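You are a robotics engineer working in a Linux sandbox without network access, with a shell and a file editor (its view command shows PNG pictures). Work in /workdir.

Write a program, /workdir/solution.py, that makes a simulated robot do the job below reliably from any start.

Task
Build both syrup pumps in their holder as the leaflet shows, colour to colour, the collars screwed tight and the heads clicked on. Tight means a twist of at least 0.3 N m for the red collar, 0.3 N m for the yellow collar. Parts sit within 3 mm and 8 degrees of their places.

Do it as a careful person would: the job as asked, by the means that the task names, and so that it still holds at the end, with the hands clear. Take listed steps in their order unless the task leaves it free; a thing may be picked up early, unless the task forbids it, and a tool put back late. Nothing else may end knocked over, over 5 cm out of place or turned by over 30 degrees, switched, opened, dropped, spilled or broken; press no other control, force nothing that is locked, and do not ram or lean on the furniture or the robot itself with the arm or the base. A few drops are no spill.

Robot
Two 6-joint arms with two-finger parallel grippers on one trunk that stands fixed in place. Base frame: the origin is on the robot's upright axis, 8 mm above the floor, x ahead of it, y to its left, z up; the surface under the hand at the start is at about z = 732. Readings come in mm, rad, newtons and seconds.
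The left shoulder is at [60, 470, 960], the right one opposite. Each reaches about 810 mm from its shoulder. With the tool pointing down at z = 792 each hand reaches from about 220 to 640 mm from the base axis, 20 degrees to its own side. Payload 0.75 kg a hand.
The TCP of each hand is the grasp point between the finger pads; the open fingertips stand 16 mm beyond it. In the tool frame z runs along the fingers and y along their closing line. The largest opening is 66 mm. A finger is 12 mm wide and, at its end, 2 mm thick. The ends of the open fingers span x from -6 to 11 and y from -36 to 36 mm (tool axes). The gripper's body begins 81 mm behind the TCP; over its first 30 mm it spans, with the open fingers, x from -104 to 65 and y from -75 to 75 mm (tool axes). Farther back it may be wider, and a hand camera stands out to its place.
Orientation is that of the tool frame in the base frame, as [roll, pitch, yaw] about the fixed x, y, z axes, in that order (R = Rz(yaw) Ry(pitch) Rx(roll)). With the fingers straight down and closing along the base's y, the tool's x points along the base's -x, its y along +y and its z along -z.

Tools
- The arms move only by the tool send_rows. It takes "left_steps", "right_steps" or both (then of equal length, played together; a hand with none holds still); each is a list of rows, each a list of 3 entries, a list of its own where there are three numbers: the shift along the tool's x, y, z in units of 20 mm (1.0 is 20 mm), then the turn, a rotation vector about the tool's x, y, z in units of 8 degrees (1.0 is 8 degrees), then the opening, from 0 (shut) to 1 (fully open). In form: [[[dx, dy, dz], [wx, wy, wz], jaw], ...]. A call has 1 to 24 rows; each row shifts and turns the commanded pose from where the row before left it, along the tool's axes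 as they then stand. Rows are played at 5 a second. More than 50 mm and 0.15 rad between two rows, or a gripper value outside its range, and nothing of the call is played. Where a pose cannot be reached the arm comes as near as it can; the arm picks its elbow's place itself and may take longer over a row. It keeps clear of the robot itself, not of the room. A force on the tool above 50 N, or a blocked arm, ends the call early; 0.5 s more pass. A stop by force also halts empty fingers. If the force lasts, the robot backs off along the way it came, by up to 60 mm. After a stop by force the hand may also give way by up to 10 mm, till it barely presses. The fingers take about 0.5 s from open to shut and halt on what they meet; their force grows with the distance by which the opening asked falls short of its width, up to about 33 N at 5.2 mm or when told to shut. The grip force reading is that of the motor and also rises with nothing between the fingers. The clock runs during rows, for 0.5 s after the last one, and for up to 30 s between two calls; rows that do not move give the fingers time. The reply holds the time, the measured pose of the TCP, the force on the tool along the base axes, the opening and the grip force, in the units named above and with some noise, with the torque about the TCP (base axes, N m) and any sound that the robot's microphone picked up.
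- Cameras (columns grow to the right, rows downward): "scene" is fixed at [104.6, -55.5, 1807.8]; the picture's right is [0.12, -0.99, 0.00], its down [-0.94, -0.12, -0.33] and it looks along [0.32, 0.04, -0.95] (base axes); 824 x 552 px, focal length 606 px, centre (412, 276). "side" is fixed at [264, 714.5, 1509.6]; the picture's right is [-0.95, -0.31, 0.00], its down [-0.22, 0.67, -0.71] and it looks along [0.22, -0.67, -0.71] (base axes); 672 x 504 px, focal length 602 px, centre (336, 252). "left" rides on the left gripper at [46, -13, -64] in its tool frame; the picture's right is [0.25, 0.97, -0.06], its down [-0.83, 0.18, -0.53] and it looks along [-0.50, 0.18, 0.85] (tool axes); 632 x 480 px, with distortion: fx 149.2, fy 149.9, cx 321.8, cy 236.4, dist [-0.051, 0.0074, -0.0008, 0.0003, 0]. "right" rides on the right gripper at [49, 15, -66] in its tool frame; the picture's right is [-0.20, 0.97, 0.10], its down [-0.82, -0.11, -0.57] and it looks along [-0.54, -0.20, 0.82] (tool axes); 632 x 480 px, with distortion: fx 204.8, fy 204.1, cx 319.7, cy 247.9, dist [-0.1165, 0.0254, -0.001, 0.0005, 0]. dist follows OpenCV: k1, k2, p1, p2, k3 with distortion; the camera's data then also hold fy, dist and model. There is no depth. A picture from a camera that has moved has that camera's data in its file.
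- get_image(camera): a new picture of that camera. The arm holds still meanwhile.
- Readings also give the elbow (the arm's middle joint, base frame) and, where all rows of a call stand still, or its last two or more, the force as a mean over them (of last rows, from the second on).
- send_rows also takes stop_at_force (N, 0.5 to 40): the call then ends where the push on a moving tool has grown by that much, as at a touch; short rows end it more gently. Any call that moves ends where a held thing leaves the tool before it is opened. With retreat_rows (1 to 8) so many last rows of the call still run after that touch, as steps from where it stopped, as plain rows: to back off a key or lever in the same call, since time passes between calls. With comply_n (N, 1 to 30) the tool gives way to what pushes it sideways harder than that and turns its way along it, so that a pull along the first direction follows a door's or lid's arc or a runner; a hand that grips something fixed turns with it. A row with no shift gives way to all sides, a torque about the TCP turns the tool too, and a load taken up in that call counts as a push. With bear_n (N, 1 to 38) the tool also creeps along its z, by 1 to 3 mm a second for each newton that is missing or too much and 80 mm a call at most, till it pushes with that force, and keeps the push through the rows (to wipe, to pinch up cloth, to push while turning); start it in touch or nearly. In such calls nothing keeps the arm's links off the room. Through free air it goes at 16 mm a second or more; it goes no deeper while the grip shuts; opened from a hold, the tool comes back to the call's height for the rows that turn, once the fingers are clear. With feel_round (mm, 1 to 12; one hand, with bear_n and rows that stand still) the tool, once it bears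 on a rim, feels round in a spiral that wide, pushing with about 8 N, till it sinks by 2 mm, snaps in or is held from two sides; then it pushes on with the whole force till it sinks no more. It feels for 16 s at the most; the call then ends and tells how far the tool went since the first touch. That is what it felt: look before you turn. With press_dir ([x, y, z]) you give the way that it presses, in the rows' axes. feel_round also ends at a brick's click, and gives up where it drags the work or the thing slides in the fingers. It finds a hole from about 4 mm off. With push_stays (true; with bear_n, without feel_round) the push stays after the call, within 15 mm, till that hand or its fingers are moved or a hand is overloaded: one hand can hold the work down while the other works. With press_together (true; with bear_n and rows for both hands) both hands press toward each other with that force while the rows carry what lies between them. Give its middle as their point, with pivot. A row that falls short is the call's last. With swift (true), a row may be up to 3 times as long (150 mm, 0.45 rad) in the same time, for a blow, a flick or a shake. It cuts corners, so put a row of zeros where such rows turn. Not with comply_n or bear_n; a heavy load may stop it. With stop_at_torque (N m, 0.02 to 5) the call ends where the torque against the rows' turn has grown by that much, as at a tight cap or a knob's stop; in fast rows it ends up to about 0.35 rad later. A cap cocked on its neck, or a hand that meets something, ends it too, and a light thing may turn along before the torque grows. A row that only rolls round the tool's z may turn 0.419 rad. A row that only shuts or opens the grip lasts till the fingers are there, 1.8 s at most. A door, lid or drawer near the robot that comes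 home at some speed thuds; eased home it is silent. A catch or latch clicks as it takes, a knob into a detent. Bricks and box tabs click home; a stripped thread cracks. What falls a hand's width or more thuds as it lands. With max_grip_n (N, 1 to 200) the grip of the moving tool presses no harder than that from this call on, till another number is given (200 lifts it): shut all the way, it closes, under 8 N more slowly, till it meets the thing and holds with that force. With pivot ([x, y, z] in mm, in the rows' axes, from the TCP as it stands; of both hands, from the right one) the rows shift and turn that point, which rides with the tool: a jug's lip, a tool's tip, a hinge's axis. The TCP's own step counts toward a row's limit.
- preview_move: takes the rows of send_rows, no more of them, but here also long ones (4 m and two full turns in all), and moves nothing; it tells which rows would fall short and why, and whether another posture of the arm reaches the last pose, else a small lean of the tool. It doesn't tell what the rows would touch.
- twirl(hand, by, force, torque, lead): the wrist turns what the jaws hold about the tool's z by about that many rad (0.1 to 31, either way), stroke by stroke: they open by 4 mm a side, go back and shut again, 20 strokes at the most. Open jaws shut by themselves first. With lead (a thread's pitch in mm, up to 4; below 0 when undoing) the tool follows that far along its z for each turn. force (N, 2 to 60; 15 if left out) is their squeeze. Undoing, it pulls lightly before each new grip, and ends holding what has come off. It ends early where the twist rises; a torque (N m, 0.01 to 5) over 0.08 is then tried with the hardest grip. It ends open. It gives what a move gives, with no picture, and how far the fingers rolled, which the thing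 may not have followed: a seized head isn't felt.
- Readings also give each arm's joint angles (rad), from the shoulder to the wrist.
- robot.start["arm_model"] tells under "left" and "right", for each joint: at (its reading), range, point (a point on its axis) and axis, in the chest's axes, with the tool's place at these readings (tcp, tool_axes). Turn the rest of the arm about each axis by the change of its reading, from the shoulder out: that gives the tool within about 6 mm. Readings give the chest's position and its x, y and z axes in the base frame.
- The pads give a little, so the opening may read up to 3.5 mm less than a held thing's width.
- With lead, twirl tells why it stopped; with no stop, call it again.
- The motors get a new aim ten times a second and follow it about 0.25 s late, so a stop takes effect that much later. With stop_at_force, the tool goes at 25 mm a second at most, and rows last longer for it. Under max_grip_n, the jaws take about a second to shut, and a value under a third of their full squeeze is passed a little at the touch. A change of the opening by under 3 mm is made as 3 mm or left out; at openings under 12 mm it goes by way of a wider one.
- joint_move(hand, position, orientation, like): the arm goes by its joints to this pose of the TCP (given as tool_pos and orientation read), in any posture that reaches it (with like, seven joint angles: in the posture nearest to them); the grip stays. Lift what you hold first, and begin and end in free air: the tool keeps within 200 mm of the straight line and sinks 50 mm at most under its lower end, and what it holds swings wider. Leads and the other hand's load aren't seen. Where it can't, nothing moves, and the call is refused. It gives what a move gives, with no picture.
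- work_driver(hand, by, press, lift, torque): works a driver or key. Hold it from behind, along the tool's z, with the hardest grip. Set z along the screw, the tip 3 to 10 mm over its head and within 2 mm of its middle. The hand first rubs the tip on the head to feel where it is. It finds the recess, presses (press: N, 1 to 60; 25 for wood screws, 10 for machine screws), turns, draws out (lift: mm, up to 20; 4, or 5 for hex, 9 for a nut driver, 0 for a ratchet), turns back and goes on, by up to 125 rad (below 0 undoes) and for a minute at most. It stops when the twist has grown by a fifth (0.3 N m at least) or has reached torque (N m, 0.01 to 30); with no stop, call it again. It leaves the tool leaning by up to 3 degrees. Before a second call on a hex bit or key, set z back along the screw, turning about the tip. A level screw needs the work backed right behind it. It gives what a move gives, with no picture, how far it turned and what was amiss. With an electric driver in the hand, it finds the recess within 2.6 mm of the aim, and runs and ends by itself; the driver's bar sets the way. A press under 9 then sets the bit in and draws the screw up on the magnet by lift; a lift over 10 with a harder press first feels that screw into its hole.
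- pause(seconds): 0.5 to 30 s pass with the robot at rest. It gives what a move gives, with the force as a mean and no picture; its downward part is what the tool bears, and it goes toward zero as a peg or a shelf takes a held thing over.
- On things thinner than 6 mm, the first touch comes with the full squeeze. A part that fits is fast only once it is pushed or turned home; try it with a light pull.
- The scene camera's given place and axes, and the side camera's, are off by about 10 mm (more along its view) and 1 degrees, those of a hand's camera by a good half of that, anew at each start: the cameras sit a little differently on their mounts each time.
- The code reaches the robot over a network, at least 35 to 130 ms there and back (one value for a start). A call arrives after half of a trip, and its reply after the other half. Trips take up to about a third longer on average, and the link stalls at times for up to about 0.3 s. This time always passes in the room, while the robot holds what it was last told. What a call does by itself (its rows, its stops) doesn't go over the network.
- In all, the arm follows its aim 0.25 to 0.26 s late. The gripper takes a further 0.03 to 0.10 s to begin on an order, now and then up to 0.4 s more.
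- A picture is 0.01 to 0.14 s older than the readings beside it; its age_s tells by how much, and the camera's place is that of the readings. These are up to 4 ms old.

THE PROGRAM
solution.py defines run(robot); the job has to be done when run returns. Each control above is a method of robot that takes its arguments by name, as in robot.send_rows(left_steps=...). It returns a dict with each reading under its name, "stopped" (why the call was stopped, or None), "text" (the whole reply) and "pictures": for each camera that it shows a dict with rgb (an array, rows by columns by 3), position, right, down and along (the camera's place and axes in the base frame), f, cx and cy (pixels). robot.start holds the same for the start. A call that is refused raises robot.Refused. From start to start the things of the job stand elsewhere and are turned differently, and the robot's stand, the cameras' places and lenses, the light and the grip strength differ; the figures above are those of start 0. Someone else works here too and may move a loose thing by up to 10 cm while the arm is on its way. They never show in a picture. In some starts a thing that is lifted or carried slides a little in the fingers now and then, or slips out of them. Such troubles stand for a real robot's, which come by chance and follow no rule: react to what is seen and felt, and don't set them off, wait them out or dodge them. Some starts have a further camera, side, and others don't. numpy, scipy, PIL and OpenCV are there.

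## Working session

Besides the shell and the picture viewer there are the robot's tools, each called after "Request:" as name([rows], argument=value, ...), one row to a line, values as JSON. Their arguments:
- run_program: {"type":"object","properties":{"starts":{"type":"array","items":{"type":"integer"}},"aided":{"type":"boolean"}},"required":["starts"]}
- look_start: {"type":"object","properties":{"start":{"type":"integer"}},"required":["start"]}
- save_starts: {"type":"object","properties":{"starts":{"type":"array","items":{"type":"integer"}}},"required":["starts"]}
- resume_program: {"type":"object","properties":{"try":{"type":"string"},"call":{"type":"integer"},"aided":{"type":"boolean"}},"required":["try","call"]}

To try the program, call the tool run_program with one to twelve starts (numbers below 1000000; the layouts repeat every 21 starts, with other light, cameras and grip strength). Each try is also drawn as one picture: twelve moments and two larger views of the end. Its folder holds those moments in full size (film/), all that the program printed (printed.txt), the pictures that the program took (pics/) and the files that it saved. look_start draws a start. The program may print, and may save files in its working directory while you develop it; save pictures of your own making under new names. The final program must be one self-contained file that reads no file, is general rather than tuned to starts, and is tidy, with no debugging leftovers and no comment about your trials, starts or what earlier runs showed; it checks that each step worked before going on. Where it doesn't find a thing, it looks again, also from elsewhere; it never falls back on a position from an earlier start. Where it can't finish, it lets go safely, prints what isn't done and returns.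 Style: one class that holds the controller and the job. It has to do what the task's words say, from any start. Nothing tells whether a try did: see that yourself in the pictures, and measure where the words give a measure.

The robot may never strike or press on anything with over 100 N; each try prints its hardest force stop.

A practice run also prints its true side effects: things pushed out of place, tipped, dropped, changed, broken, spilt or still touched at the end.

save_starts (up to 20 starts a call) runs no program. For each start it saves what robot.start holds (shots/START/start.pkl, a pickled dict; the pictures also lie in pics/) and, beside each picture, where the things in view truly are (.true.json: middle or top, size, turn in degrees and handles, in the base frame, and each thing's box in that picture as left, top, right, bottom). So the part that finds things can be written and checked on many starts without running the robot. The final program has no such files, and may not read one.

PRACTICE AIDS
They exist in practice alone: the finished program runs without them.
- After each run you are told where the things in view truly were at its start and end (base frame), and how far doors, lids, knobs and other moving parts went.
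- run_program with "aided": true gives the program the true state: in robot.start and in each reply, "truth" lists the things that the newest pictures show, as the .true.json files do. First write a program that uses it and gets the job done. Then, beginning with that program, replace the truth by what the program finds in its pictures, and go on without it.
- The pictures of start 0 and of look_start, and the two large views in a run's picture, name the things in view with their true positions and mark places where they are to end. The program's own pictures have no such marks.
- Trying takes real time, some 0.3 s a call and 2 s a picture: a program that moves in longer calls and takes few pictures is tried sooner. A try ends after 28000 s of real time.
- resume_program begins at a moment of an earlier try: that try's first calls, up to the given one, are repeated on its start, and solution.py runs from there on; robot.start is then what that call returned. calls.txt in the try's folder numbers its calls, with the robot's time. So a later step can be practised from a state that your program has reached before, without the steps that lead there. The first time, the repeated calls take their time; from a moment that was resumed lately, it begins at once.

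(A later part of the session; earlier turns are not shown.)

```bash
cd /workdir && sed -n 1131,1560p solution.py
```

```text
        if thing.kind == 'rack':
            self.tell_ends(thing, views)
        for view in views:
            self.explain(view, self.sight(view, [thing])[0])
        return best_score

    def try_pose(self, thing, pose, views, needed):
        """Fits a thing from a rough pose.  A lying one may lean on another, so it gets two goes."""
        start, reach = self.remember(), 5 + model(thing.kind, thing.colour).radius / 8
        lean = 0.1 if lies(pose) else 0.03 if pose[2, 3] > 60 else 0.004
        self.put(thing, pose, (reach, reach, 0.4 + 20 * lean), (lean, lean, 0.15))
        score = self.confirm(thing, views, needed - lean, min(len(views), 2))
        if lean > 0.01 and score > needed - 0.15:
            pose = thing.pose
            self.recall(start)
            self.put(thing, pose, (3, 3, 2), 0.06)
            score = self.confirm(thing, views, needed, min(len(views), 2))
        return score

    def open_seats(self, thing):
        """The poses in which a part may have fallen onto a pump."""
        return [self.drop_off(kind, colour)[0] @ turn(2, yaw) for kind, colour in self.steps()[:2]
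                if kind == thing.kind and kind not in ('bottle', *DROPPED_IN)
                for yaw in HEADINGS[:PARTS[kind].period // 10:2]]

    def tell_ends(self, rack, views):
        """A rack's ends look much alike; the ball is on its front one."""
        spots = self.scale * corners((83, -2, 23), (87, 2, 27))[None]
        self.put(rack, max(rack.pose @ turn(2, [0, np.pi]), key=lambda pose: sum(
            np.sum(self.hues_at(view, apply(pose, spots)) % EXPLAINED == HUES.index('blue'))
            for view in views)), (5, 5, 0.5), (0.004, 0.004, 0.03))
        self.confirm(rack, views)

    def size_up(self, leaflet, pose, views):
        """The leaflet has a size of its own: its foot is where the views show no table."""
        spots = np.dstack(np.mgrid[-40:40:2, -300:300:2, :1][..., 0])
        patches = cv2.connectedComponents(np.uint8(~self.bare(views, apply(pose, spots))))[1]
        foot = (patches == patches[-1, 150]) & (patches > 0)
        span = spots[-1, foot[-8:].all(0), 1]
        if 170 < len(span) < 250:
            leaflet.size = 2 * len(span) / 425
            pose = pose @ shift(40 - 2 * np.median(foot[:, 70:230].sum(0)), span.mean(), 0)
        self.put(leaflet, pose, (3, 3, 0), (0, 0.01, 0.02))
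        start = self.remember()
        self.confirm(leaflet, views[::2])
        pose = leaflet.pose
        self.recall(start)
        leaflet.pose = pose
        self.search(views, [])

    def confirm(self, thing, views, needed=0, least_views=0.4):
        """Fits a thing to the views, the best first, as long as its mean score can still do."""
        total = weight = 0
        for view in sorted(views, key=lambda view: -self.worth(view, thing)):
            for outline in self.absorb(view, [thing]):
                share = min(outline.length / 40, 1)
                total += share * outline.score * np.sqrt(self.likeness(view, outline))
                weight += share
            if total + 0.7 < needed * weight:
                break
        return total / max(weight, least_views)

    def middle_of(self, thing):
        return apply(self.pose_of(thing),
                     self.size_of(thing) * model(thing.kind, thing.colour).middle)

    def stands_out(self, thing, views):
        """A find must not lie in another part, nor only where known things explain the views."""
        middle = self.middle_of(thing)
        spots = (apply(thing.pose, self.scale * skin(thing.kind, thing.colour)) + middle) / 2
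        return (max(np.mean(self.hues_at(view, spots[None]) < TABLE) for view in views) > 0.45
                and all(norm(middle - self.middle_of(other)) > 11
                        for other in self.things if other is not thing and other.kind in PARTS))

    def worth(self, view, thing):
        """How large a view shows a thing; little if its hue isn't there."""
        spot = apply(self.pose_of(thing), LOOKS[thing.kind].cuts[0] * self.scale * Z)
        camera = self.camera_pose(view)
        hue = self.hues_at(view, spot[None, None])[0, 0]
        there = hue == HUES.index(LOOKS[thing.kind].hue or thing.colour)
        return (hue != UNSEEN) * (0.3 + there) * view.lens.focal[0] / norm(spot - camera[:3, 3])

    def hues_at(self, view, points):
        """The hues in which a view shows an array of points; UNSEEN outside the picture."""
        local = apply(inverse(self.camera_pose(view)), points)
        return cv2.remap(view.hues, project(view.lens, local).astype(F32), None, cv2.INTER_NEAREST,
                         borderValue=UNSEEN)

    def ground(self, thing):
        """The height at which a thing would rest in each cell of the search grid."""
        heights = np.zeros(GRID.shape[:2], F32)
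        for base in self.all_of('holder') + self.all_of('rack') if thing.kind in PARTS else ():
            solids = model(base.kind, base.colour).solids
            for solid in solids[:2 if (base.kind, thing.kind) == ('rack', 'ball') else 1]:
                cloud = apply(base.pose, self.scale * solid.points)
                fill(heights, (cloud[:, :2] - GRID[0, 0]) / GRID_CELL,
                     self.scale * solid.points[:, 2].max())
        return heights

    def bare(self, views, points):
        """At which of these points some of the views show the bare table."""
        return np.mean([self.hues_at(view, points) == TABLE for view in views], 0) > 0.15

    def map_table(self, views):
        """Marks the cells of the search grid that lie on the table top."""
        bare = np.uint8(self.bare(views, np.pad(GRID, [(0, 0), (0, 0), (0, 1)])))
        patches = cv2.connectedComponents(cv2.erode(bare, np.ones((9, 9))))[1]
        largest = patches == np.bincount(patches[patches > 0]).argmax()
        self.table = np.zeros_like(bare)
        fill(self.table, np.argwhere(largest)[:, ::-1], 1)

    def search_area(self, thing):
        if thing.kind == 'holder' or not self.all_of('holder'):
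            return (abs(GRID - (520, 0)) < (160, 400)).all(-1)

        def within(frame, low, high):
            local = (GRID - frame[:2, 3]) @ frame[:2, :2]
            return ((local > low) & (local < high)).all(-1)

        if thing.kind == 'leaflet':
            return within(self.all_of('holder')[0].pose, (150, -500), (420, 500))
        area = (self.table > 0) & (GRID[..., 0] > PLATFORM[-1, 0] + 22)
        for leaflet in self.all_of('leaflet'):
            area &= ~within(leaflet.pose, (-12, -240), (400, 240))
        return area

    def resting_poses(self, thing):
        """The poses in which a thing can rest over the origin, the upright one first."""
        shape, size, poses = model(thing.kind, thing.colour), self.size_of(thing), []
        for pitch, roll in np.radians([(0, 0), *LOOKS[thing.kind].fallen]):
            pose = turn(1, pitch) @ turn(2, roll) @ shift(-size * shape.middle)
            lowest = min(apply(pose, size * solid.points)[:, 2].min() for solid in shape.solids)
            rounded = lies(pose) and thing.kind != 'bottle'
            poses.append(shift(-lowest / (1.08 if rounded else 1) * Z) @ pose)
        return poses

    def evidence(self, views, hue, heights):
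        """How far the views agree on something unexplained, best of this hue, in each cell."""
        hues = np.array([self.hues_at(view, np.dstack([GRID, heights])) for view in views])
        asked = (hues < UNSEEN).sum(0) + 0.3 * (hues > UNSEEN).sum(0)
        given = 0.6 * (hues == HUES.index(hue)) + 0.4 * (hues < TABLE)
        return F32(given.sum(0) / np.maximum(asked, 0.7 + 0.3 * len(views)))

    def likely_poses(self, thing, views):
        """Poses at which the evidence fills a few level cuts through the thing."""
        looks, shape, size = LOOKS[thing.kind], model(thing.kind, thing.colour), self.size_of(thing)
        ground, area, ranked = self.ground(thing), self.search_area(thing), []
        for rest in self.resting_poses(thing)[:1 if len(views) == 1 else None]:
            poses = turn(2, np.radians(range(0, 360, 20) if lies(rest) else looks.yaws)) @ rest
            levels = apply(rest, size * np.outer(looks.cuts[:1 if lies(rest) else None], Z))[:, 2]
            votes = 0
            for level in levels:
                share = self.evidence(views, looks.hue or thing.colour, ground + level)
                clouds = [size * solid.points for solid in shape.solids
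                          if np.ptp(np.sign(apply(rest, size * solid.points)[:, 2] - level))]
                votes += area / len(levels) * np.array([cv2.filter2D(share, -1, footprint_filter(
                    [apply(pose, cloud) for cloud in clouds])) for pose in poses])
            for _ in range(6):
                cell = np.unravel_index(votes.max(0).argmax(), area.shape)
                here = votes[:, cell[0], cell[1]]
                ranked += [(here[k], shift(*GRID[cell], ground[cell]) @ poses[k])
                           for k in np.argsort(-here)[:5 if thing.kind == 'bottle' else 4]]
                votes[:, norm(GRID - GRID[cell], axis=2) < 0.5 * shape.radius + 10] = 0
        ranked.sort(key=lambda entry: -entry[0])
        return [pose for vote, pose in ranked if vote > max(0.06, 0.35 * ranked[0][0])]

    # ------------------------------------------------------------ moving

    def shoulder(self, arm):
        return self.stand.pose @ shift(SHOULDERS[arm.hand]) @ arm.errors[0].pose

    def postures(self, arm, tools):
        """Rough joint angles for an array of tool poses, and which of them are in easy reach."""
        joints = solve_joints(inverse(self.shoulder(arm)) @ tools)
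        joints[..., 1:] -= [error.pose[(axis + 2) % 3, (axis + 1) % 3]
                            for error, (_, axis) in zip(arm.errors, JOINTS)][1:]
        return joints, ((joints > JOINT_LOW) & (joints < JOINT_HIGH)).all(-1)

    def joints_for(self, arm, tool):
        """The joint readings at which the tool truly has this pose."""
        joints = goal = self.postures(arm, tool)[0]
        for _ in range(4):
            joints = joints + wrap(goal - self.postures(arm, self.tool(arm, joints))[0])
        return joints

    def take_command(self, arm):
        """Rows count from the last command; this makes it a known one without moving the arm."""
        aim, command = arm.joints, link_poses(arm.joints + joint_lag(arm.joints, np.zeros(6)))[-1]
        self.take_readings(self.robot.joint_move(
            hand=arm.hand, position=(command[:3, 3] + SHOULDERS[arm.hand]).tolist(),
            orientation=Rotation.from_matrix(command[:3, :3]).as_euler('xyz').tolist(),
            like=list(self.reply[f'{arm.hand}_joint angles'])))
        arm.aim, arm.command, arm.way, arm.trim = aim, command, np.zeros(6), np.zeros(6)

    def play(self, arm, path, **options):
        """Sends the arm through joint readings, making up for its lag."""
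        rows, fell_short = [], False
        for joints in path:
            change = joints - arm.aim
            arm.aim, arm.way = joints, np.where(abs(change) > 2e-4, np.sign(change), arm.way)
            goal = link_poses(joints + joint_lag(joints, arm.way) + arm.trim)[-1]
            for command in stations(arm.command, goal, 48):
                step, arm.command = untwist(inverse(arm.command) @ command), command
                rows.append([(step[:3] / 20).tolist(), (step[3:] / np.radians(8)).tolist(),
                             float(arm.opening / 66)])
        for start in range(0, len(rows), 24):
            self.take_readings(self.robot.send_rows(
                **{f'{arm.hand}_steps': rows[start:start + 24]}, **options))
            stopped = self.reply['stopped']
            if stopped:
                self.knocks += 'held thing' not in stopped
                self.take_command(arm)
                raise RuntimeError(stopped)
            fell_short |= 'out of reach' in self.reply['text']
        if fell_short:
            self.take_command(arm)

    def set_jaws(self, arm, opening, **options):
        arm.opening = np.clip(opening, 0, 66)
        self.play(arm, [arm.aim], **options)

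    def line(self, arm, start, end, step):
        return [self.joints_for(arm, pose) for pose in stations(start, end, step)]

    def glide(self, arm, tool, step=5):
        """A straight move that eases to its end."""
        path = [arm.aim] + self.line(arm, self.tool(arm, arm.aim), tool, 8)
        self.play(arm, paced(path, step))

    def correct(self, arm, point, gains):
        """Trims the command by shares of how far a point of the tool is off its aim."""
        error = apply(self.tool(arm, arm.aim), point) - apply(self.tool(arm), point)
        step = np.linalg.solve(jacobian(arm.joints, point),
                               np.r_[np.clip(error, -6, 6) * gains, 0, 0, 0])
        if abs(step[0]) > 6e-4:
            arm.way[0] = np.sign(step[0])
        arm.trim = arm.trim + step

    def sink(self, arm, tool, point=PAD):
        """Goes on down to a pose, making up for the error that the way down has left so far."""
        self.correct(arm, point, (0.8, 0.8, 0.9))
        return self.glide(arm, tool, 7)

    def settle(self, arm, tool, point=PAD, tolerance=(0.7, 0.7, 1.4)):
        """Jogs single joints until a point of the tool is where it should be.

        The joints that aren't needed are left slack, so that friction keeps them still.
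        """
        weights = np.r_[1 / np.array(tolerance), 35, 35, 35]
        trims = np.tile(arm.trim, (3, 1))                    # for each way that a joint can go
        for jogs in range(24):
            error = weights * np.r_[apply(tool, point) - apply(self.tool(arm), point), 0, 0, 0]
            if norm(error) < 1.15 + 0.06 * jogs or arm.force[2] > 12:
                break
            rates = weights[:, None] * jacobian(arm.joints, point)
            steps = np.linalg.pinv(rates * JOINT_SETS[:, None]) @ error * JOINT_SETS
            step = steps[np.argmin(norm(steps @ rates.T - error, axis=1) ** 2
                                   + JOINT_SETS @ JOG_COSTS)]
            trims[arm.way.astype(int), range(6)] += 0.6 * (arm.aim - arm.joints)
            arm.aim, arm.way = arm.joints + 0.8 * step, np.sign(step)
            arm.trim = trims[arm.way.astype(int), range(6)]
            self.play(arm, [arm.aim])

    def travel(self, arm, tool, opening=66):
        """Moves through free air to a pose, over the things and clear of the other arm."""
        path = self.route(arm, tool)
        for yielding in (self.other(arm), arm, self.other(arm)):
            if path is None:
                self.rest(yielding)
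                path = self.route(arm, tool)
        if path is None:
            self.mishaps.append(tool)
            raise RuntimeError(f'the {arm.hand} arm finds no free way')
        if not arm.held:
            arm.opening = min(opening, 66)
        arm.trim = arm.trim * 0.3
        self.play(arm, paced(path, 24 if arm.held else 36))

    def other(self, arm):
        return self.arms['left' if arm.hand == 'right' else 'right']

    def rest(self, arm):
        home = shift(270, 500 * arm.side, 290) @ attitude(0, 0.1)
        path = self.route(arm, home)
        if path is not None and norm(self.tool(arm)[:3, 3] - home[:3, 3]) > 30:
            self.play(arm, paced(path, 24 if arm.held else 36))

    # ------------------------------------------------------------ planning

    def relief(self, ignore=(), planned=()):
        """A height map of what stands on the table, widened by each of the margins."""
        clouds = [PLATFORM] + [
            apply(thing.pose, self.size_of(thing) * solid.points)
            for thing in (*self.things, *planned) if thing.arm is None and thing not in ignore
            for solid in model(thing.kind, thing.colour).solids]
        for holder, side in itertools.product(self.all_of('holder'), (1, -1)):
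            wall = side * max(740, 710 - side * holder.pose[1, 3])   # past the table and the robot
            clouds.append(apply(holder.pose, corners((-900, wall, 0), (900, 2 * wall, 900))))
        heights = np.zeros(MAP_SIZE[::-1], np.int16)
        for cloud in sorted(clouds, key=lambda points: points[:, 2].max()):
            fill(heights, (cloud[:, :2] - MAP_CORNER) / MAP_CELL, round(cloud[:, 2].max()))
        layers = [heights]
        for growth in np.diff(MARGINS) // MAP_CELL:
            disc = cv2.getStructuringElement(cv2.MORPH_ELLIPSE, (2 * growth + 1,) * 2)
            layers.append(cv2.dilate(layers[-1], disc))
        return np.dstack(layers)

    def all_of(self, kind):
        return [thing for thing in self.things if thing.kind == kind]

    def clouds(self, arm, tools, width, loaded=False):
        """Points of the fingers (with their load) and of the rest of the arm at tool poses."""
        pieces = [apply(pose, skin(kind, side))
                  for kind, side, pose in self.hand_pieces(arm, width)]
        load = [apply(arm.held.pose, self.scale * skin(arm.held.kind, arm.held.colour))
                ] if loaded and arm.held else []
        forearms = self.shoulder(arm) @ link_poses(self.postures(arm, tools)[0])[2]
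        return (apply(tools, np.vstack(pieces[:2] + load)),
                np.concatenate([apply(tools, np.vstack(pieces[2:])),
                                apply(forearms, skin('forearm'))], -2))

    def clearance(self, arm, tools, width, relief, loaded=False):
        """The sideways room around the arm at tool poses; negative where it collides."""
        fingers, body = self.clouds(arm, tools, width, loaded)
        return np.minimum(room_around(relief, fingers + Z), room_around(relief, body - 4 * Z) - 2)

    def gap_to_other(self, arm, tools, others=None):
        other = self.other(arm)
        theirs = self.clouds(other, self.tool(other) if others is None else others, 66, True)
        mine = self.clouds(arm, tools, 66, True)
        tree = cKDTree(np.concatenate(theirs, -2).reshape(-1, 3))
        return tree.query(np.concatenate(mine, -2), distance_upper_bound=80)[0].min(-1)

    def route(self, arm, goal):
        """Joint readings along the lowest way to a pose that leaves room, or None."""
        start, relief = self.tool(arm, arm.aim), self.relief()
        ends, width = np.array([start, goal]), arm.width if arm.held else 66
        least_gap = min(45, self.gap_to_other(arm, start) - 3)
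        end_room = np.minimum(self.clearance(arm, ends, width, relief, True), 16)
        best_room, best = -1, None
        for level in (0, 130, 180, 230, 280, 340):
            rises = np.maximum(level - ends[:, 2, 3], 0)
            tops = [self.raised(arm, pose, rise) for pose, rise in zip(ends, rises)]
            first, last = (self.joints_for(arm, pose) for pose in tops)
            across = np.linspace(first, last, int(abs(last - first).max() / 0.04) + 2)
            up, down = self.line(arm, start, tops[0], 20), self.line(arm, tops[1], goal, 20)
            path = np.array([arm.aim, *up, *across, *down])
            tools = np.array([self.tool(arm, joints) for joints in path])
            if (abs(np.diff(path, axis=0)).max() > 0.5
                    or self.gap_to_other(arm, tools).min() < least_gap):
                continue
            to_ends = norm(tools[:, None, :3, 3] - ends[:, :3, 3], axis=2)
            tools[:, 2, 3] -= np.minimum(to_ends.min(1) / 3, 20)
            wanted = np.minimum((end_room + to_ends / 4).min(1) - 7, 20)
            spare = (self.clearance(arm, tools, width, relief, True) - wanted).min()
            if spare >= 0:
                return path
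            if spare + 12 > best_room:
                best_room, best = spare + 12, path
        return best

    def raised(self, arm, tool, rise):
        """The pose lifted, and drawn toward the shoulder as far as the reach asks for."""
        inward = (self.shoulder(arm)[:3, 3] - tool[:3, 3]) * (1, 1, 0)
        options = np.array([shift(rise * (Z + pull * inward / norm(inward))) @ tool
                            for pull in (0, 0.15, 0.3, 0.5, 0.8)])
        return options[np.argmax(self.postures(arm, options)[0][:, 2] > JOINT_LOW[2])]

    def merits(self, arm, tools, width, relief, rise, allowed=True):
        """How good each tool pose is to work at, coming down by rise; -inf where it won't do."""
        joints, usable = self.postures(arm, tools)
        above, usable_above = self.postures(arm, shift(rise * Z) @ tools)
        usable &= usable_above & (tools[..., 2, 2] < -0.1) & allowed
        room = np.full(usable.shape, -1.0)
        room[usable] = self.clearance(arm, tools[usable], width, relief)
        elbow, wrist = np.moveaxis(np.minimum(joints, above)[..., [2, 4]], -1, 0)
        merit = (-12 / np.maximum(room + 1, 1) - 100 * np.maximum(joints[..., 1] - 1.08, 0) ** 2
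                 - 8 * np.maximum(1 - elbow, 0) ** 2 - 8 * np.maximum(0.65 - wrist, 0) ** 2
                 - 0.3 * joints[..., 3] ** 2 - 0.1 * joints[..., 5] ** 2
                 - 3 * (1 + tools[..., 2, 2]))
        for mishap in self.mishaps:
            merit -= 3 * np.exp(-np.square((tools - mishap) / (0.7, 0.7, 0.7, 60)).sum((-2, -1)))
        return np.where(room >= 0, merit, -np.inf)


    # ------------------------------------------------------------ looking round

    def survey(self):
        """Calibrates both arms on the bold things, and finds everything on the table."""
        for arm in self.arms.values():
            self.take_command(arm)
        self.withdraw()
        views = [self.snap('scene')]
        self.map_table(views)
        self.search(views, [one for one in self.missing if one.colour or one.kind == 'rack'], 0.55)
        for arm in self.arms.values():
            for x, y, z, heading, tilt in SURVEY:
                with suppress(RuntimeError):
                    self.travel(arm, shift(x, y * arm.side, z)
                                @ attitude(np.radians(heading * arm.side), np.radians(tilt)))
                views.append(self.snap(arm.hand))
            self.rest(arm)
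            self.calibrate(views[-len(SURVEY):])
        for thing in list(self.things):
            self.forget(thing)
        self.map_table(views)
        self.search(views, list(self.missing))
        if not self.all_of('holder'):
            views += self.sweep(TABLE_SPOTS)
            self.search(views, list(self.missing))
        if not self.all_of('holder'):
            raise LookupError('the holder is not to be seen')
        self.read_labels(views)

    def read_labels(self, views):
        """Sees which pocket of the holder bears which colour."""
        holder = self.all_of('holder')[0]
        labels = apply(holder.pose, self.scale * np.array(
            [[(-29.7, side * y, z) for y in range(28, 73, 4) for z in (11, 18, 26)]
             for side in (1, -1)]))
        hues = np.hstack([self.hues_at(view, labels) % EXPLAINED for view in views])
        holder.colour = max(COLOURS, key=lambda one: (hues == HUES.index(one)).sum(1) @ (1, -1))

    def vantage(self, arm, point, distances, slopes, liking=0, keep_off=None):
        """Takes a hand's camera to look at a point, if it can.

        The earlier distances and slopes of the line of sight are preferred; liking rates the
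        headings.
        """
        mount = self.mounts[arm.hand].pose
```

```bash
cd /workdir && sed -n 1561,1930p solution.py
```

```text
        hands = turn(1, np.radians(np.arange(-8, 45, 10))) @ shift(-mount[:3, 3])
        hands = hands[project(self.lenses[arm.hand], (hands @ mount)[:, 2, :3])[:, 1] > 80]
        tools = np.array([shift(point) @ attitude(HEADINGS, np.radians(slope))
                          @ shift(PAD - distance * Z) @ hands[:, None]
                          for distance in distances for slope in slopes])
        ranks = np.indices(tools.shape[:3])
        merits = self.merits(arm, shift(-15 * Z) @ tools, 66, self.relief(), 15)
        merits += liking + 3 * (1 + tools[..., 2, 2]) - 0.25 * ranks[0] - 0.3 * ranks[1]
        for k in np.argsort(-merits.ravel())[:np.sum(merits > -9)]:
            tool = tools.reshape(-1, 4, 4)[k]
            if (keep_off is None or self.gap_to_other(arm, tool, keep_off) > 55
                    and self.route(arm, tool) is not None):
                self.travel(arm, tool)
                return True
        return False

    def watch(self, arm, point, tools):
        """Brings the other hand to look on from the side while this one moves through poses."""
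        heading = np.arctan2(*(tools[0][1::-1, 2] - tools[0][1::-1, 0]))
        ahead = 0.85 * (arm.held.kind == 'ball')             # from the side, a finger would hide it
        self.vantage(self.other(arm), point, (150, 190, 240, 300, 400), (60, 50, 38),
                     -2.5 * (abs(np.cos(HEADINGS - heading)) - ahead) ** 2, np.array(tools))

    def sweep(self, spots):
        """Fresh views of these spots on the table, from changing sides."""
        self.withdraw()
        views = [self.snap('scene')]
        for arm in self.arms.values():
            for k, spot in enumerate(spot for spot in spots if (spot[1] > 0) == (arm.side > 0)):
                if self.vantage(arm, np.r_[spot, 0], (270, 340), (15, 30, 45),
                                2 * np.cos(HEADINGS - 2.4 * k)):
                    views.append(self.snap(arm.hand))
                    self.absorb(views[-1], self.landmarks())
            self.rest(arm)
        return views

    def look_for(self, thing):
        """Looks for a missing thing: where it was last, round there, then on the whole table."""
        (kind, colour), last, views = self.steps()[0], thing.pose[:2, 3], []
        thing.sought += 1
        over_barrel = (thing.kind == kind and kind in DROPPED_IN
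                       and norm(last - self.mouth(colour)[:2]) < 20)
        if over_barrel and self.is_inside(kind, colour, *self.arms.values()):
            self.count_in(thing, colour)
        elif last.any():
            views += self.sweep(last + 70 * turn(2, HEADINGS[::7])[:, :2, 0])
            self.search(views, list(self.missing))
        for spots in (TABLE_SPOTS, TABLE_SPOTS[::-1] + 60):
            if thing in self.missing:
                views += self.sweep(spots + 30 * (1 - thing.sought))
                for one in self.loose_parts() + self.all_of('rack'):
                    self.forget(one)
                self.search(views, list(self.missing))
        if over_barrel and thing in self.missing:
            print(f'The {kind} was let go over the {colour} barrel and lies nowhere else.')
            self.count_in(thing, colour)

    def doubted(self):
        """Loose things that the cameras have failed to show where they were."""
        return [thing for thing in self.loose_parts() + self.all_of('rack') if thing.doubt > 1]

    def look(self, thing, *arms, slides=()):
        """Updates the state from these hands' cameras; tells how well they show the thing.

        The thing is given more and more slack, but a looser fit has to be clearly the better one.
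        """
        views = [self.snap(arm.hand) for arm in arms]
        for view in views:
            view.shaded = thing if thing.arm or thing.pump else None
            for outline in self.absorb(view, [one for one in self.landmarks() if one is not thing]):
                if outline.length > 30:
                    gone = outline.score < SEEN and self.likeness(view, outline) < 0.25
                    outline.thing.doubt = outline.thing.doubt + 1 if gone else 0
        start, before, fits = self.remember(), thing.pose, []

        def fit(pose, slack):
            self.recall(start)
            thing.pose = pose
            self.slacken(thing, slack)
            score = self.confirm(thing, views)
            fits.append(Record(score=score, pose=thing.pose, state=self.remember(),
                               rank=max(score, SEEN) - 0.13 * np.sqrt(slack)))
            return score > 0.65 and norm((thing.pose - pose)[:3] * (20, 20, 20, 1)) < 1 + slack

        if not any(fit(before, slack) for slack in (0.4, 1.5, 4)) and slides:
            for slide in slides:
                fit(slide @ before, 4)
            for _ in range(2):
                fit(max(fits, key=lambda one: one.score).pose, 4)
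        if thing.kind == 'head' and arms[0] is not thing.arm:
            self.recall(max(fits, key=lambda one: one.rank).state)
            for pose in self.spout_turns(thing, views):
                fit(pose, 1.5)
        best = max(fits, key=lambda one: one.rank)
        self.recall(best.state)
        return best.score

    def spout_turns(self, head, views):
        """A head's round body fits at any turn; at these the views show more of a spout."""
        spouts = apply(self.pose_of(head) @ turn(2, HEADINGS), self.scale * SPOUT)
        shares = np.mean([self.hues_at(view, spouts) == HUES.index(head.colour) for view in views],
                         (0, 2))
        return (head.pose @ turn(2, HEADINGS))[shares > shares[0] + 0.1]

    def slacken(self, thing, slack):
        """Lets a thing have moved by about slack, in the ways that are open to it."""
        self.loosen([thing], 0, (0, 0, 0.05 * slack * (PARTS[thing.kind].period > 10)),
                    self.pose_of(thing))
        if thing.arm:
            self.loosen([thing], slack * np.array([1, 0.3, 1]),
                        slack * np.array([0.008, 0.04, 0.008]), self.tool(thing.arm) @ shift(PAD))
        elif abs(thing.pose[2, 2]) < 0.9:
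            self.loosen([thing], slack * np.array([1, 1, 0.5]), 0.02 * slack)
        else:
            self.loosen([thing], slack * np.array([1, 1, 1 if thing.pump else 0.1]),
                        slack * np.array([0.005, 0.005, 0.02]))

    def check_held(self, arm):
        """Sees from both hands how the held thing sits in the fingers."""
        if not self.grips(arm):
            raise RuntimeError(f'the {arm.held.kind} is not between the fingers')
        slides, before = () if arm.held.kind in DROPPED_IN else SLIDES, arm.held.pose
        if (self.look(arm.held, self.other(arm), arm, slides=slides) < SEEN
                or has_turned(before, arm.held.pose)):
            raise RuntimeError(f'the {arm.held.kind} has shifted in the fingers')

    # ------------------------------------------------------------ choosing grasps

    def stack(self, colour):
        return [thing for thing in self.things if thing.pump == colour]

    def fitted(self, kind, colour):
        return next((thing for thing in self.stack(colour) if thing.kind == kind), None)

    def seat(self, kind, colour):
        """The upright pose in which a part is to rest in its pump."""
        holder = self.all_of('holder')[0]
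        if kind == 'holder':
            return holder.pose @ shift(self.scale * (50 if colour == holder.colour else -50) * Y)
        base = self.fitted(PARTS[kind].on, colour)
        under = base.pose if base else self.seat(PARTS[kind].on, colour)
        return shift(apply(under, self.scale * PARTS[kind].seat * Z)) @ turn(2, yaw_of(holder.pose))

    def mouth(self, colour):
        """The top of a pump as it stands: what the next part goes into or over."""
        return max([apply(self.seat('holder', colour), self.scale * 35 * Z)] + [
            apply(thing.pose, self.scale * model(thing.kind, thing.colour).box[-1, 2] * Z)
            for thing in self.stack(colour)], key=lambda point: point[2])

    def drop_off(self, kind, colour):
        """Where a part is let go in its pump, and how far it has to come down to there."""
        pose = shift(self.scale * PARTS[kind].drop * Z) @ self.seat(kind, colour)
        return pose, max(self.mouth(colour)[2] - pose[2, 3], 0) + 25

    def opening_for(self, grip):
        return min(self.scale * grip.width + JAW_ROOM, 66)

    def grasps(self, thing, grip, pose):
        """Tool poses, by tilt and heading, that hold a thing which has this pose."""
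        tools = (pose @ shift(self.scale * grip.level * Z) @ attitude(HEADINGS, TILTS)
                 @ shift(grip.offset))
        if thing.kind == 'ball':                             # any deeper, and they pinch its post
            edges = np.where(abs(TILTS) < 0.7, 2.5 * Z, 3.8 * np.sign(TILTS) * X)
            tools = tools @ np.array([[shift(-edge)] for edge in edges])
        ground = apply(pose, self.scale * skin(thing.kind, thing.colour))[:, 2].min()
        lowest = apply(tools, FINGERTIPS)[..., 2].min(-1)
        tools[..., 2, 3] += np.maximum(np.clip(ground, 0, 11) + 1 - lowest, 0)
        return tools

    def grasp_merits(self, thing, grip, pose, relief, rise=HOVER):
        """The merits of those grasps, by arm, tilt and heading."""
        tools, tilts = self.grasps(thing, grip, pose), np.degrees(abs(TILTS)).round()
        slope = abs(tools[..., 2, 1])
        allowed = (slope < grip.slope) & (tilts == tilts.clip(*grip.tilts)) & (grip.cost < np.inf)
        return np.array([self.merits(arm, tools, self.opening_for(grip), relief, rise, allowed)
                         for arm in self.arms.values()]) - grip.cost - 25 * slope ** 2

    def picks(self, thing, pose, relief):
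        return [self.grasp_merits(thing, grip, pose, relief) for grip in GRIPS[thing.kind]]

    def place_merits(self, thing, merits):
        """What each grasp is worth at a place where the thing may be turned by its period."""
        return np.max([np.roll(merits, k, -1)
                       for k in range(0, len(HEADINGS), PARTS[thing.kind].period // 10)], 0)

    def stopovers(self, thing, relief):
        """Poses on free spots of the table in which a thing can be put down for another grasp."""
        room = MAP_CELL * cv2.distanceTransform(np.uint8(relief[..., 0] < 1), cv2.DIST_L2, 3)
        rows, columns = np.mgrid[:MAP_SIZE[1], :MAP_SIZE[0]]
        spots = MAP_CORNER + MAP_CELL * np.dstack([columns, rows])
        pockets = [self.seat('holder', colour)[:2, 3] for colour in COLOURS]
        room = np.minimum.reduce([room] + [norm(spots - pocket, axis=2) - 70 for pocket in pockets])
        shape, poses = model(thing.kind, thing.colour), []
        for wish in ((360, 0), (360, 160), (360, -160)):
            cost = norm(spots - wish, axis=2) + 8 * np.maximum(shape.radius + 30 - room, 0)
            spot = shift(*spots.reshape(-1, 2)[cost.argmin()], 0)
            poses += [spot @ turn(2, yaw) for yaw in HEADINGS[:PARTS[thing.kind].period // 10:4]]
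            if self.pose_of(thing)[2, 2] < 0.7:
                poses += [spot @ turn(2, yaw) @ rest for yaw in HEADINGS[::6]
                          for rest in filter(lies, self.resting_poses(thing))]
        return poses

    def plan(self, thing, colour, direct=True):
        """The best move to get a loose thing into its pump, or to a stopover on the way there."""
        relief, grips = self.relief([thing]), GRIPS[thing.kind]
        goal, rise = self.drop_off(thing.kind, colour)
        picks = self.picks(thing, thing.pose, relief)
        places = self.place_merits(thing, self.grasp_merits(
            thing, grips[0], goal, self.relief([thing] + self.stack(colour)), rise))
        options = [(picks[0] + places, grips[0], None)] if direct else []
        if not options or options[0][0].max() < AWKWARD:
            for pose in self.stopovers(thing, relief):
                again = self.picks(thing, pose, relief)
                onward = max((again[0] + places).max(), -50 + 10 * pose[2, 2]) - STOPOVER_COST
                options += [(here + self.place_merits(thing, there) + onward, grip, pose)
                            for grip, here, there in zip(grips, picks, again)]
        merits, grip, stopover = max(options, key=lambda option: option[0].max())
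        arm, *grasp = np.unravel_index(merits.argmax(), merits.shape)
        return Record(merit=merits.max(), arm=list(self.arms.values())[arm], grip=grip,
                      tool=self.grasps(thing, grip, thing.pose)[tuple(grasp)], stopover=stopover)

    def plan_push(self, thing):
        """The best way for the shut fingers to push a thing to where it can be taken."""
        crowded, relief, middle = self.relief(), self.relief([thing]), self.middle_of(thing)
        cloud = apply(thing.pose, self.scale * skin(thing.kind, thing.colour)) - middle
        hands = attitude(HEADINGS, TILTS)[:, :, None] @ turn(2, HEADINGS[:18:3])
        tips = apply(hands, FINGERTIPS)
        hands[..., :2, 3] -= tips[..., :2].mean(-2)
        hands[..., 2, 3] -= tips[..., 2].min(-1) + 2.5
        best = Record(merit=-np.inf)
        for way in turn(2, HEADINGS[::2])[:, :3, 0]:
            track = middle + cloud / 2 + np.linspace(0 * way, PUSH * way, 9)[:, None]
            if room_around(relief, track).min() < 0:
                continue
            tools = shift(middle + ((cloud @ way).min() - 9) * way) @ hands
            goal = shift(PUSH * way) @ thing.pose
            gain = max(np.max(self.picks(thing, goal, relief)), -40 - 10 * way[0])
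            for arm in self.arms.values():
                merits = self.merits(arm, tools, 0, crowded, HOVER)
                for share in (0.4, 0.8, 1.2):
                    merits = np.minimum(merits, self.merits(
                        arm, shift(share * PUSH * way) @ tools, 0, relief, HOVER, merits > -np.inf))
                if merits.max() + gain > best.merit:
                    best = Record(merit=merits.max() + gain, arm=arm, way=way,
                                  tool=tools.reshape(-1, 4, 4)[merits.argmax()])
        return best

    # ------------------------------------------------------------ handling

    def grips(self, arm):
        width = self.scale * arm.grip.width
        return 0.7 * width - 3 < arm.width < width + 4

    def approach(self, arm, thing, grip, tool, opening):
        """Brings the fingers down to a thing, following it as the camera sees it better."""
        arm.grip, spot, before = grip, self.scale * grip.level * Z, thing.pose
        offset = shift(-apply(thing.pose, spot)) @ tool

        def above(rise):
            return shift(apply(thing.pose, spot) + rise * Z) @ offset

        self.rest(self.other(arm))
        self.travel(arm, above(HOVER), opening)
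        for rise in (24, 8, 0):
            if rise and self.look(thing, arm) < SEEN:
                self.forget(thing)
                raise RuntimeError(f'the {thing.kind} is not where it was seen')
            if has_turned(before, thing.pose):
                raise RuntimeError(f'the {thing.kind} is turned otherwise than it seemed')
            if not thing.pump and any(norm((one.pose - tool)[:2, 3]) < 220
                                      for one in self.doubted()):
                raise RuntimeError(f'a thing near the {thing.kind} has been moved')
            self.sink(arm, above(rise))
        self.settle(arm, above(0), tolerance=(1.1, 1.1, 1.1))
        if norm(apply(self.tool(arm), PAD) - apply(above(0), PAD)) > 4.5:
            raise RuntimeError(f'the fingers do not get down to the {thing.kind}')

    def seize(self, arm, thing):
        self.set_jaws(arm, 0, max_grip_n=PARTS[thing.kind].force)
        self.hand_over(thing, arm)
        self.loosen([thing], (0.7, 1.5, 0.7), (0.03, 0.05, 0.06), self.tool(arm) @ shift(PAD))

    def pick(self, arm, thing, grip, tool):
        self.approach(arm, thing, grip, tool, self.opening_for(grip))
        self.seize(arm, thing)
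        for rack in self.all_of('rack'):
            if (abs(apply(inverse(rack.pose), self.middle_of(thing))) < (140, 60, 80)).all():
                self.loosen([rack], (2, 2, 0), (0, 0, 0.015))
        self.lift(arm, 25)
        if not self.grips(arm):
            raise RuntimeError(f'the fingers missed the {thing.kind}')
        self.look(thing, arm)

    def dislodge(self, thing):
        """Pushes a part that no hand can take as it lies.  It then has to be found anew."""
        push = self.plan_push(thing)
        if push.merit == -np.inf:
            self.forget(thing)
            raise RuntimeError(f'no hand can get at the {thing.kind}')
        arm = push.arm
        self.approach(arm, thing, GRIPS[thing.kind][0], push.tool, 1)
        self.glide(arm, shift(1.2 * PUSH * push.way) @ self.tool(arm, arm.aim), 3)
        self.forget(thing)
        self.lift(arm, HOVER)

    def lift(self, arm, rise):
        self.glide(arm, self.raised(arm, self.tool(arm, arm.aim), rise), 12)

    def open_and_lift(self, arm, opening, rise):
        """Opening on a strained wrist shifts the robot's command, so that is taken anew."""
        self.set_jaws(arm, opening)
        self.lift(arm, rise)
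        with suppress(self.robot.Refused):
            self.take_command(arm)

    def release(self, arm, rise=40):
        self.hand_over(arm.held, None)
        self.clicked = False
        self.open_and_lift(arm, arm.width + JAW_ROOM + 2, rise)

    def bring(self, arm, goal, rise, ignore=()):
        """Carries the held thing to rise above a goal.  Gives the yaw there that suits the arm."""
        thing = arm.held
        goals = goal @ turn(2, HEADINGS[::PARTS[thing.kind].period // 10])
        tools = goals @ inverse(thing.pose)
        merits = self.merits(arm, shift(3 * Z) @ tools, self.opening_for(arm.grip),
                             self.relief(ignore), rise - 10)
        if merits.max() == -np.inf:
            raise RuntimeError(f'the {thing.kind} sits in the fingers in a way that is of no use')
        tool = tools[merits.argmax()]
        self.travel(arm, shift(rise * Z) @ tool)
        self.watch(arm, goal[:3, 3] + (rise - 25) * Z, [shift((rise + 20) * Z) @ tool, tool])
        return shift(-goal[:3, 3]) @ goals[merits.argmax()]

    def lower(self, arm, end, near=1):
        """Goes down to a pose in short steps until it is near; twists the part if it is held up."""
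        start, stalls, thing = self.tool(arm, arm.aim), 0, arm.held
        left = self.tool(arm)[2, 3] - end[2, 3]
        while left > (near if stalls < 2 else near + 2) and stalls < len(WRIGGLES):
            height = max(left - 9, -min(2 * stalls, 6))
            aim = between(end, start, [np.clip(height / max((start - end)[2, 3], 1), 0, 1)])[0]
            aim[2, 3] = end[2, 3] + height
            self.correct(arm, thing.pose[:3, 3], (0.5, 0.5, 0.4 * (arm.force[2] < 4)))
            self.glide(arm, aim @ thing.pose @ turn(2, WRIGGLES[stalls]) @ inverse(thing.pose))
            before, left = left, self.tool(arm)[2, 3] - end[2, 3]
            stalls = stalls + 1 if before - left < 2 else 0

    def set_down(self, arm, pose):
        thing = arm.held
        pose = shift(pose[:3, 3]) @ self.bring(arm, pose, 35)
        for gap in (12, 5):
            self.look(thing, self.other(arm), arm)
            self.sink(arm, shift(gap * Z) @ pose @ inverse(thing.pose), thing.pose[:3, 3])
        self.lower(arm, shift(-0.5 * Z) @ pose @ inverse(thing.pose))
        self.release(arm)
        lean = 0.1 if lies(pose) else 0.004
        self.put(thing, shift((thing.pose - pose)[:3, 3] * (1, 1, 0)) @ pose,
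                 (2, 2, 0.4 + 10 * lean), (lean, lean, 0.05))
        if self.look(thing, self.other(arm), arm) < SEEN:
            self.forget(thing)

    def insert(self, arm, colour):
        """Lines the held part up with its pump and lowers it to where it is let go."""
        thing, other = arm.held, self.other(arm)
        lead = self.scale * PARTS[thing.kind].lead * Z
        yaw = self.bring(arm, *self.drop_off(thing.kind, colour), self.stack(colour))

        def over_mouth(gap):
            return shift(self.mouth(colour) + gap * Z - lead) @ yaw @ inverse(thing.pose)
```

```bash
cd /workdir && sed -n 1931,2278p solution.py
```

```text
        def goal():
            return shift(self.drop_off(thing.kind, colour)[0][:3, 3]) @ yaw

        self.check_held(arm)
        for gap in (13, 5):
            self.sink(arm, over_mouth(gap), apply(thing.pose, lead))
        self.check_held(arm)
        self.settle(arm, over_mouth(5), apply(thing.pose, lead))
        near = 4 if thing.kind in DROPPED_IN else 1          # the fingers must stay off the rim
        self.lower(arm, goal() @ inverse(thing.pose), near)
        self.shake_up(colour)
        self.look(thing, other, arm)
        to_mouth = shift((self.mouth(colour)[2] - goal()[2, 3]) * Z)
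        error = untwist(inverse(goal() @ to_mouth) @ self.pose_of(thing) @ to_mouth)
        amiss = np.greater((norm(error[:2]), error[2], norm(error[3:5])), PARTS[thing.kind].leeway)
        if not self.clicked and (amiss.any() or not self.grips(arm)):
            raise RuntimeError(f'the {thing.kind} did not go in')

    def shake_up(self, colour, force=1):
        """A pump has play in its pocket, and its parts in one another."""
        if self.stack(colour):
            self.loosen(self.stack(colour), (0.5, 0.5, 0.1), (0.006 * force, 0.006 * force, 0.015),
                        self.seat('bottle', colour))
        for thing in self.stack(colour):
            self.loosen([thing], 0.3, 0.006 * (thing.kind != 'bottle'))

    def recover(self):
        """After a setback: hands up and away, and what they have lost is missing again."""
        for arm in self.arms.values():
            self.mishaps.append(self.tool(arm))
            if arm.held and self.clicked:
                arm.held.pump = arm.held.colour
                self.release(arm)
            if arm.held and not self.grips(arm):
                self.forget(arm.held)
            if arm.held:
                self.slacken(arm.held, 3)
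            elif arm.opening == 0:
                self.set_jaws(arm, arm.width + JAW_ROOM)
            if self.tool(arm)[2, 3] < 220:
                self.lift(arm, 50)
        for thing in self.landmarks():
            if thing.arm is None and thing.kind != 'holder':
                self.loosen([thing], (1, 1, 0), (0, 0, 0.01))

    def put_away(self, arm):
        """Sets the held thing down wherever the grasp allows."""
        thing, relief = arm.held, self.relief()
        spins = turn(2, HEADINGS[::PARTS[thing.kind].period // 10]) @ inverse(thing.pose)
        self.set_down(arm, max(self.stopovers(thing, relief), key=lambda pose: self.merits(
            arm, shift(3 * Z) @ pose @ spins, self.opening_for(arm.grip), relief, HOVER).max()))

    def empty_hands(self):
        for arm in self.arms.values():
            if arm.held:
                self.put_away(arm)

    def withdraw(self):
        for hand in ('left', 'right', 'left'):               # either may be in the other's way
            self.rest(self.arms[hand])

    # ------------------------------------------------------------ the steps of the job

    def check_seated(self, thing, arm, rise=0):
        """Sees that a part which was let go is in its seat, or at most rise above it."""
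        self.loosen([thing], 1, 0.02)
        if self.look(thing, self.other(arm), arm) < SEEN:
            self.forget(thing)
            raise RuntimeError(f'the {thing.kind} is not in its pump')
        if not self.is_seated(thing, thing.pump, rise):
            thing.pump = None
            raise RuntimeError(f'the {thing.kind} sits askew')

    def is_seated(self, thing, colour, rise=0):
        error = untwist(inverse(self.seat(thing.kind, colour)) @ thing.pose)[:3]
        return norm(error[:2]) < 7 and -4 < error[2] < rise + 3 and thing.pose[2, 2] > 0.99

    def count_in(self, thing, colour):
        self.missing.remove(thing)
        self.things.append(thing)
        self.put(thing, self.seat(thing.kind, colour), 0, 0)
        thing.pump = colour

    def is_inside(self, kind, colour, *arms):
        """Looks down a barrel, with one hand after another, for a part that was dropped in.

        The ball hides the light ring of its seat; the spring's coil makes a wider light ring.
        """
        circles = np.multiply.outer((0.3, 3.4, 2, 6, 9), turn(2, HEADINGS)[:, :3, 0]) + 79 * Z
        for arm in arms:
            if self.vantage(arm, self.mouth(colour), (100, 130), (0,)):
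                view = self.snap(arm.hand)
                self.absorb(view, self.landmarks())
                barrel = inverse(self.camera_pose(view)) @ self.fitted('barrel', colour).pose
                spots = F32(project(view.lens, apply(barrel, self.scale * circles)))
                light = cv2.remap(view.images[0][..., 0], spots, None, cv2.INTER_CUBIC).mean(1)
                seat, coil, wall = light[2:] - light[:2].mean()
                if {'ball': seat < 0.06 * wall, 'spring': coil > 0.32 * wall}[kind]:
                    return True
        return False

    def check_dropped_in(self, thing, arm):
        colour = thing.pump
        self.forget(thing)
        self.check_seated(self.fitted('barrel', colour), arm)
        if not self.is_inside(thing.kind, colour, arm):
            raise RuntimeError(f'the {thing.kind} is not to be seen in its barrel')
        self.count_in(thing, colour)

    def twist_on(self, arm, thing):
        """The torque, in N m, with which a thing resists turning clockwise about its axis."""
        lever = (self.tool(arm) - self.pose_of(thing))[:3, 3] / 1000
        return arm.torque[2] + np.cross(lever, arm.force)[2]

    def swing(self, arm, tool, start, end):
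        """Turns a tool pose about the upright through its pads, from one angle to another."""
        centre = shift(apply(tool, PAD))
        angles = np.linspace(start, end, int(abs(end - start) / 0.1) + 3)[1:]
        self.play(arm, [self.joints_for(arm, pose)
                        for pose in centre @ turn(2, angles) @ inverse(centre) @ tool])

    def plan_strokes(self, thing, grip):
        """The arm, first tool pose and angle of the best clockwise stroke on a fitted part."""
        tools = self.grasps(thing, grip, thing.pose)
        merits = self.grasp_merits(thing, grip, thing.pose, self.relief(self.stack(thing.pump)))
        merits[:, abs(TILTS[:, 0]) > 0.8] = -np.inf
        worst = np.minimum.accumulate([np.roll(merits, k, -1) for k in range(13)])[1:]
        worst += 3 * np.log(np.arange(1, 13))[:, None, None, None]
        steps, arm, *grasp = np.unravel_index(worst.argmax(), worst.shape)
        return list(self.arms.values())[arm], tools[tuple(grasp)], HEADINGS[steps + 1]

    def stroke(self, arm, collar, tool, span, twists):
        """Turns the collar until it is tight, by span at most.  Gives the angle that it went."""
        angle = 0
        while angle < span and not self.is_tight(twists):
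            rising = twists and self.net_twists(twists)[-1] > 0.15
            step = min(np.radians(3 if rising else 11), span - angle + 1e-6)
            self.swing(arm, tool, -angle, -angle - step)
            angle += step
            twists.append(self.twist_on(arm, collar))
        return angle

    def net_twists(self, twists):
        """Twist readings less what the joints' friction puts into them."""
        return np.array(twists) - min(np.median(twists or 0), FREE_TWIST)

    def is_tight(self, twists):
        """Well over the twist asked for, or over it for a while, as when the pads slip."""
        gains = self.net_twists(twists)[-4:]
        return len(twists) > 4 and (gains[-1] > 1.7 * TIGHT or np.sum(gains > TIGHT) >= 3)

    def tighten(self, collar):
        """Screws a collar down stroke by stroke, until its twist shows that it is tight."""
        upright = shift(collar.pose[:3, 3]) @ turn(2, yaw_of(collar.pose))
        self.put(collar, upright, 0.7, 0.01)
        grip = GRIPS['collar'][0]
        arm, tool, span = self.plan_strokes(collar, grip)
        offset, twists, total = shift(-upright[:3, 3]) @ tool, [], 0
        self.approach(arm, collar, grip, tool, self.opening_for(grip))
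        while True:
            tool = shift(collar.pose[:3, 3] - 1.5 * Z) @ offset
            self.set_jaws(arm, 0, max_grip_n=PARTS['collar'].force)
            angle = self.stroke(arm, collar, tool, span, twists)
            total += angle
            if self.is_tight(twists) or total > 22:
                break
            self.set_jaws(arm, self.opening_for(grip))
            self.shake_up(collar.pump)
            self.swing(arm, tool, -angle, 0)
            self.loosen([collar], (0.5, 0.5, 1), 0)
            self.look(collar, arm)
            self.sink(arm, shift(collar.pose[:3, 3]) @ offset)
        self.shake_up(collar.pump, 3)
        self.open_and_lift(arm, 66, HOVER + 10)              # a finger can catch on the ribs
        self.check_seated(collar, arm)
        if not self.is_tight(twists):
            collar.pump = None
            raise RuntimeError('the collar does not get tight')
        collar.tight = True

    def press(self, arm):
        """Pushes the held head straight down, harder step by step, until it clicks."""
        line = self.tool(arm, arm.aim)
        for _ in range(24):
            rates = jacobian(arm.joints, PAD)
            on_line = self.joints_for(arm, shift((self.tool(arm) - line)[2, 3] * Z) @ line)
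            arm.trim = (arm.trim + 0.6 * (on_line - arm.joints) - 1.5 * rates[2] / STIFFNESS
                        - inverse(rates)[:, 2])
            self.play(arm, [arm.aim])
            if self.clicked or arm.force[2] > 42:
                break

    def spout_error(self, head):
        return wrap(yaw_of(self.all_of('holder')[0].pose) - yaw_of(self.pose_of(head)))

    def aim_spout(self, head, arm):
        """Turns the held head, which sits on its plunger, until its spout points the right way."""
        for _ in range(3):
            self.loosen([head], 0.5, (0.01, 0.01, 0.1))
            self.look(head, self.other(arm), arm)
            if abs(self.spout_error(head)) < SPOUT_LEEWAY / 2:
                break
            self.swing(arm, self.tool(arm, arm.aim), 0, np.clip(self.spout_error(head), -0.3, 0.3))

    def realign(self, head):
        """Takes hold of a fitted head again to turn its spout."""
        grip, relief = GRIPS['head'][0], self.relief(self.stack(head.pump))
        merits = sum(self.grasp_merits(head, grip, head.pose @ turn(2, angle), relief)
                     for angle in np.linspace(0, np.clip(self.spout_error(head), -0.9, 0.9), 4))
        side, *grasp = np.unravel_index(merits.argmax(), merits.shape)
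        arm = list(self.arms.values())[side]
        self.approach(arm, head, grip, self.grasps(head, grip, head.pose)[tuple(grasp)],
                      self.opening_for(grip))
        self.seize(arm, head)
        self.clicked = True
        self.aim_spout(head, arm)
        self.release(arm)
        self.check_seated(head, arm)

    def mount(self, arm, colour):
        """Puts the held part into its pump and checks the result."""
        thing = arm.held
        self.insert(arm, colour)
        if thing.kind == 'head':
            relaxed = arm.trim
            if not self.clicked:
                self.press(arm)
            arm.trim = relaxed
            self.glide(arm, shift(-self.scale * PARTS['head'].drop * Z) @ self.tool(arm, arm.aim))
            if not self.clicked:
                raise RuntimeError('the head did not click')
            self.aim_spout(thing, arm)
        self.release(arm, HOVER + 10 if thing.kind == 'collar' else 40)
        thing.pump, thing.tight = colour, False
        if thing.kind == 'barrel':                           # it slides down the rest of the way
            self.put(thing, self.seat('barrel', colour), 1, 0.01)
        if thing.kind in DROPPED_IN:
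            self.check_dropped_in(thing, arm)
        else:
            self.check_seated(thing, arm, 8 * (thing.kind == 'collar'))

    def loose_parts(self):
        return [thing for thing in self.things if thing.kind in PARTS and not thing.pump]

    def ease(self, thing, ignore=(), planned=()):
        return np.max(self.picks(thing, thing.pose, self.relief([thing, *ignore], planned)))

    def in_the_way(self):
        """A part that stands in a pocket of the holder, or that the pumps would shut in."""
        pumps = [Record(slot=None, kind=kind, colour=colour, pose=self.seat(kind, colour), arm=None)
                 for kind in ('bottle', 'collar', 'head') for colour in COLOURS]
        for thing in self.loose_parts():
            cloud = apply(thing.pose, self.scale * skin(thing.kind, thing.colour))
            gap = min(abs(apply(inverse(self.seat('holder', colour)), cloud)[:, :2]).max(1).min()
                      for colour in COLOURS)
            later = self.ease(thing, self.loose_parts(), pumps)
            if thing.kind != 'bottle' and (gap < 36 * self.scale or later < AWKWARD
                                           and later <= self.ease(thing, self.loose_parts()) - 1):
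                return thing
        return None

    def first_to_move(self, thing):
        """The thing itself, or a part next to it that leaves the hand no room."""
        if self.ease(thing) > AWKWARD:
            return thing
        return max([thing] + [one for one in self.loose_parts() if self.ease(one) > -np.inf],
                   key=lambda one: self.ease(thing, [one]) + STOPOVER_COST * (one is thing))

    def choose(self, kind, colour):
        """The loose part for a pump; of two alike, the one that leaves the better for the other."""
        loose = [one for one in self.all_of(kind) if not one.pump and one.colour in (None, colour)]
        if not loose:
            raise LookupError(f'a {kind} is not to be found')
        if len(loose) < 2:
            return loose[0]
        colours = sorted(COLOURS, key=lambda one: one != colour)
        return max(loose, loose[::-1], key=lambda pair: sum(
            max(self.plan(*move).merit, -99) for move in zip(pair, colours)))[0]

    def advance(self, kind, colour):
        """Makes the next move toward fitting a part."""
        for thing in self.doubted():
            self.forget(thing)
        for thing in list(self.missing):
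            if thing in self.missing and thing.sought < 1 + (thing.kind == kind):
                self.look_for(thing)
        if self.steps()[0] != (kind, colour):                # it has turned up in its pump
            return
        thing = self.first_to_move(self.in_the_way() or self.choose(kind, colour))
        move = self.plan(thing, thing.colour or colour,
                         thing.kind == kind and thing.colour in (None, colour))
        if move.merit == -np.inf:
            self.dislodge(thing)
            return
        self.pick(move.arm, thing, move.grip, move.tool)
        if move.stopover is None:
            self.mount(move.arm, colour)
        else:
            self.set_down(move.arm, move.stopover)

    def is_done(self, kind, colour):
        thing = self.fitted(kind, colour)
        return (thing is not None and (kind != 'collar' or thing.tight)
                and (kind != 'head' or abs(self.spout_error(thing)) < SPOUT_LEEWAY))

    def steps(self):
        """What is left to fit, in the leaflet's order."""
        return [step for step in itertools.product(ORDER, COLOURS) if not self.is_done(*step)]

    def attempt(self, kind, colour, number):
        """One try at a step.  A part that is still held after two setbacks is gripped anew."""
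        held = next((thing for thing in self.things if thing.arm), None)
        try:
            if not held and self.fitted(kind, colour):
                {'collar': self.tighten, 'head': self.realign}[kind](self.fitted(kind, colour))
            elif not held:
                self.advance(kind, colour)
            elif number % 3 and held.arm.grip is GRIPS[kind][0] and held.colour in (None, colour):
                self.mount(held.arm, colour)
            else:
                self.put_away(held.arm)
        except RuntimeError as setback:
            print(f'{colour} {kind}: {setback}; trying again')
            with suppress(RuntimeError):
                self.recover()

    def build(self):
        """Does the job.  RuntimeError marks a setback worth another try; LookupError ends it."""
        tries, troubles = Counter(), (LookupError, RuntimeError, ValueError, self.robot.Refused)
        try:
            self.survey()
            while self.steps():
                step = self.steps()[0]
                tries[step] += 1
                if tries[step] > 14 or self.knocks > 3:
                    raise LookupError('too many setbacks')
                self.attempt(*step, tries[step])
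            print('Both pumps are built.')
        except troubles as trouble:
            print(f'Stopped: {trouble}. Not done:',
                  ', '.join(f'{colour} {kind}' for kind, colour in self.steps()))
        for finish in (self.recover, self.empty_hands, self.withdraw):
            with suppress(*troubles):
                finish()


def run(robot):
    PumpBuilder(robot).build()
```

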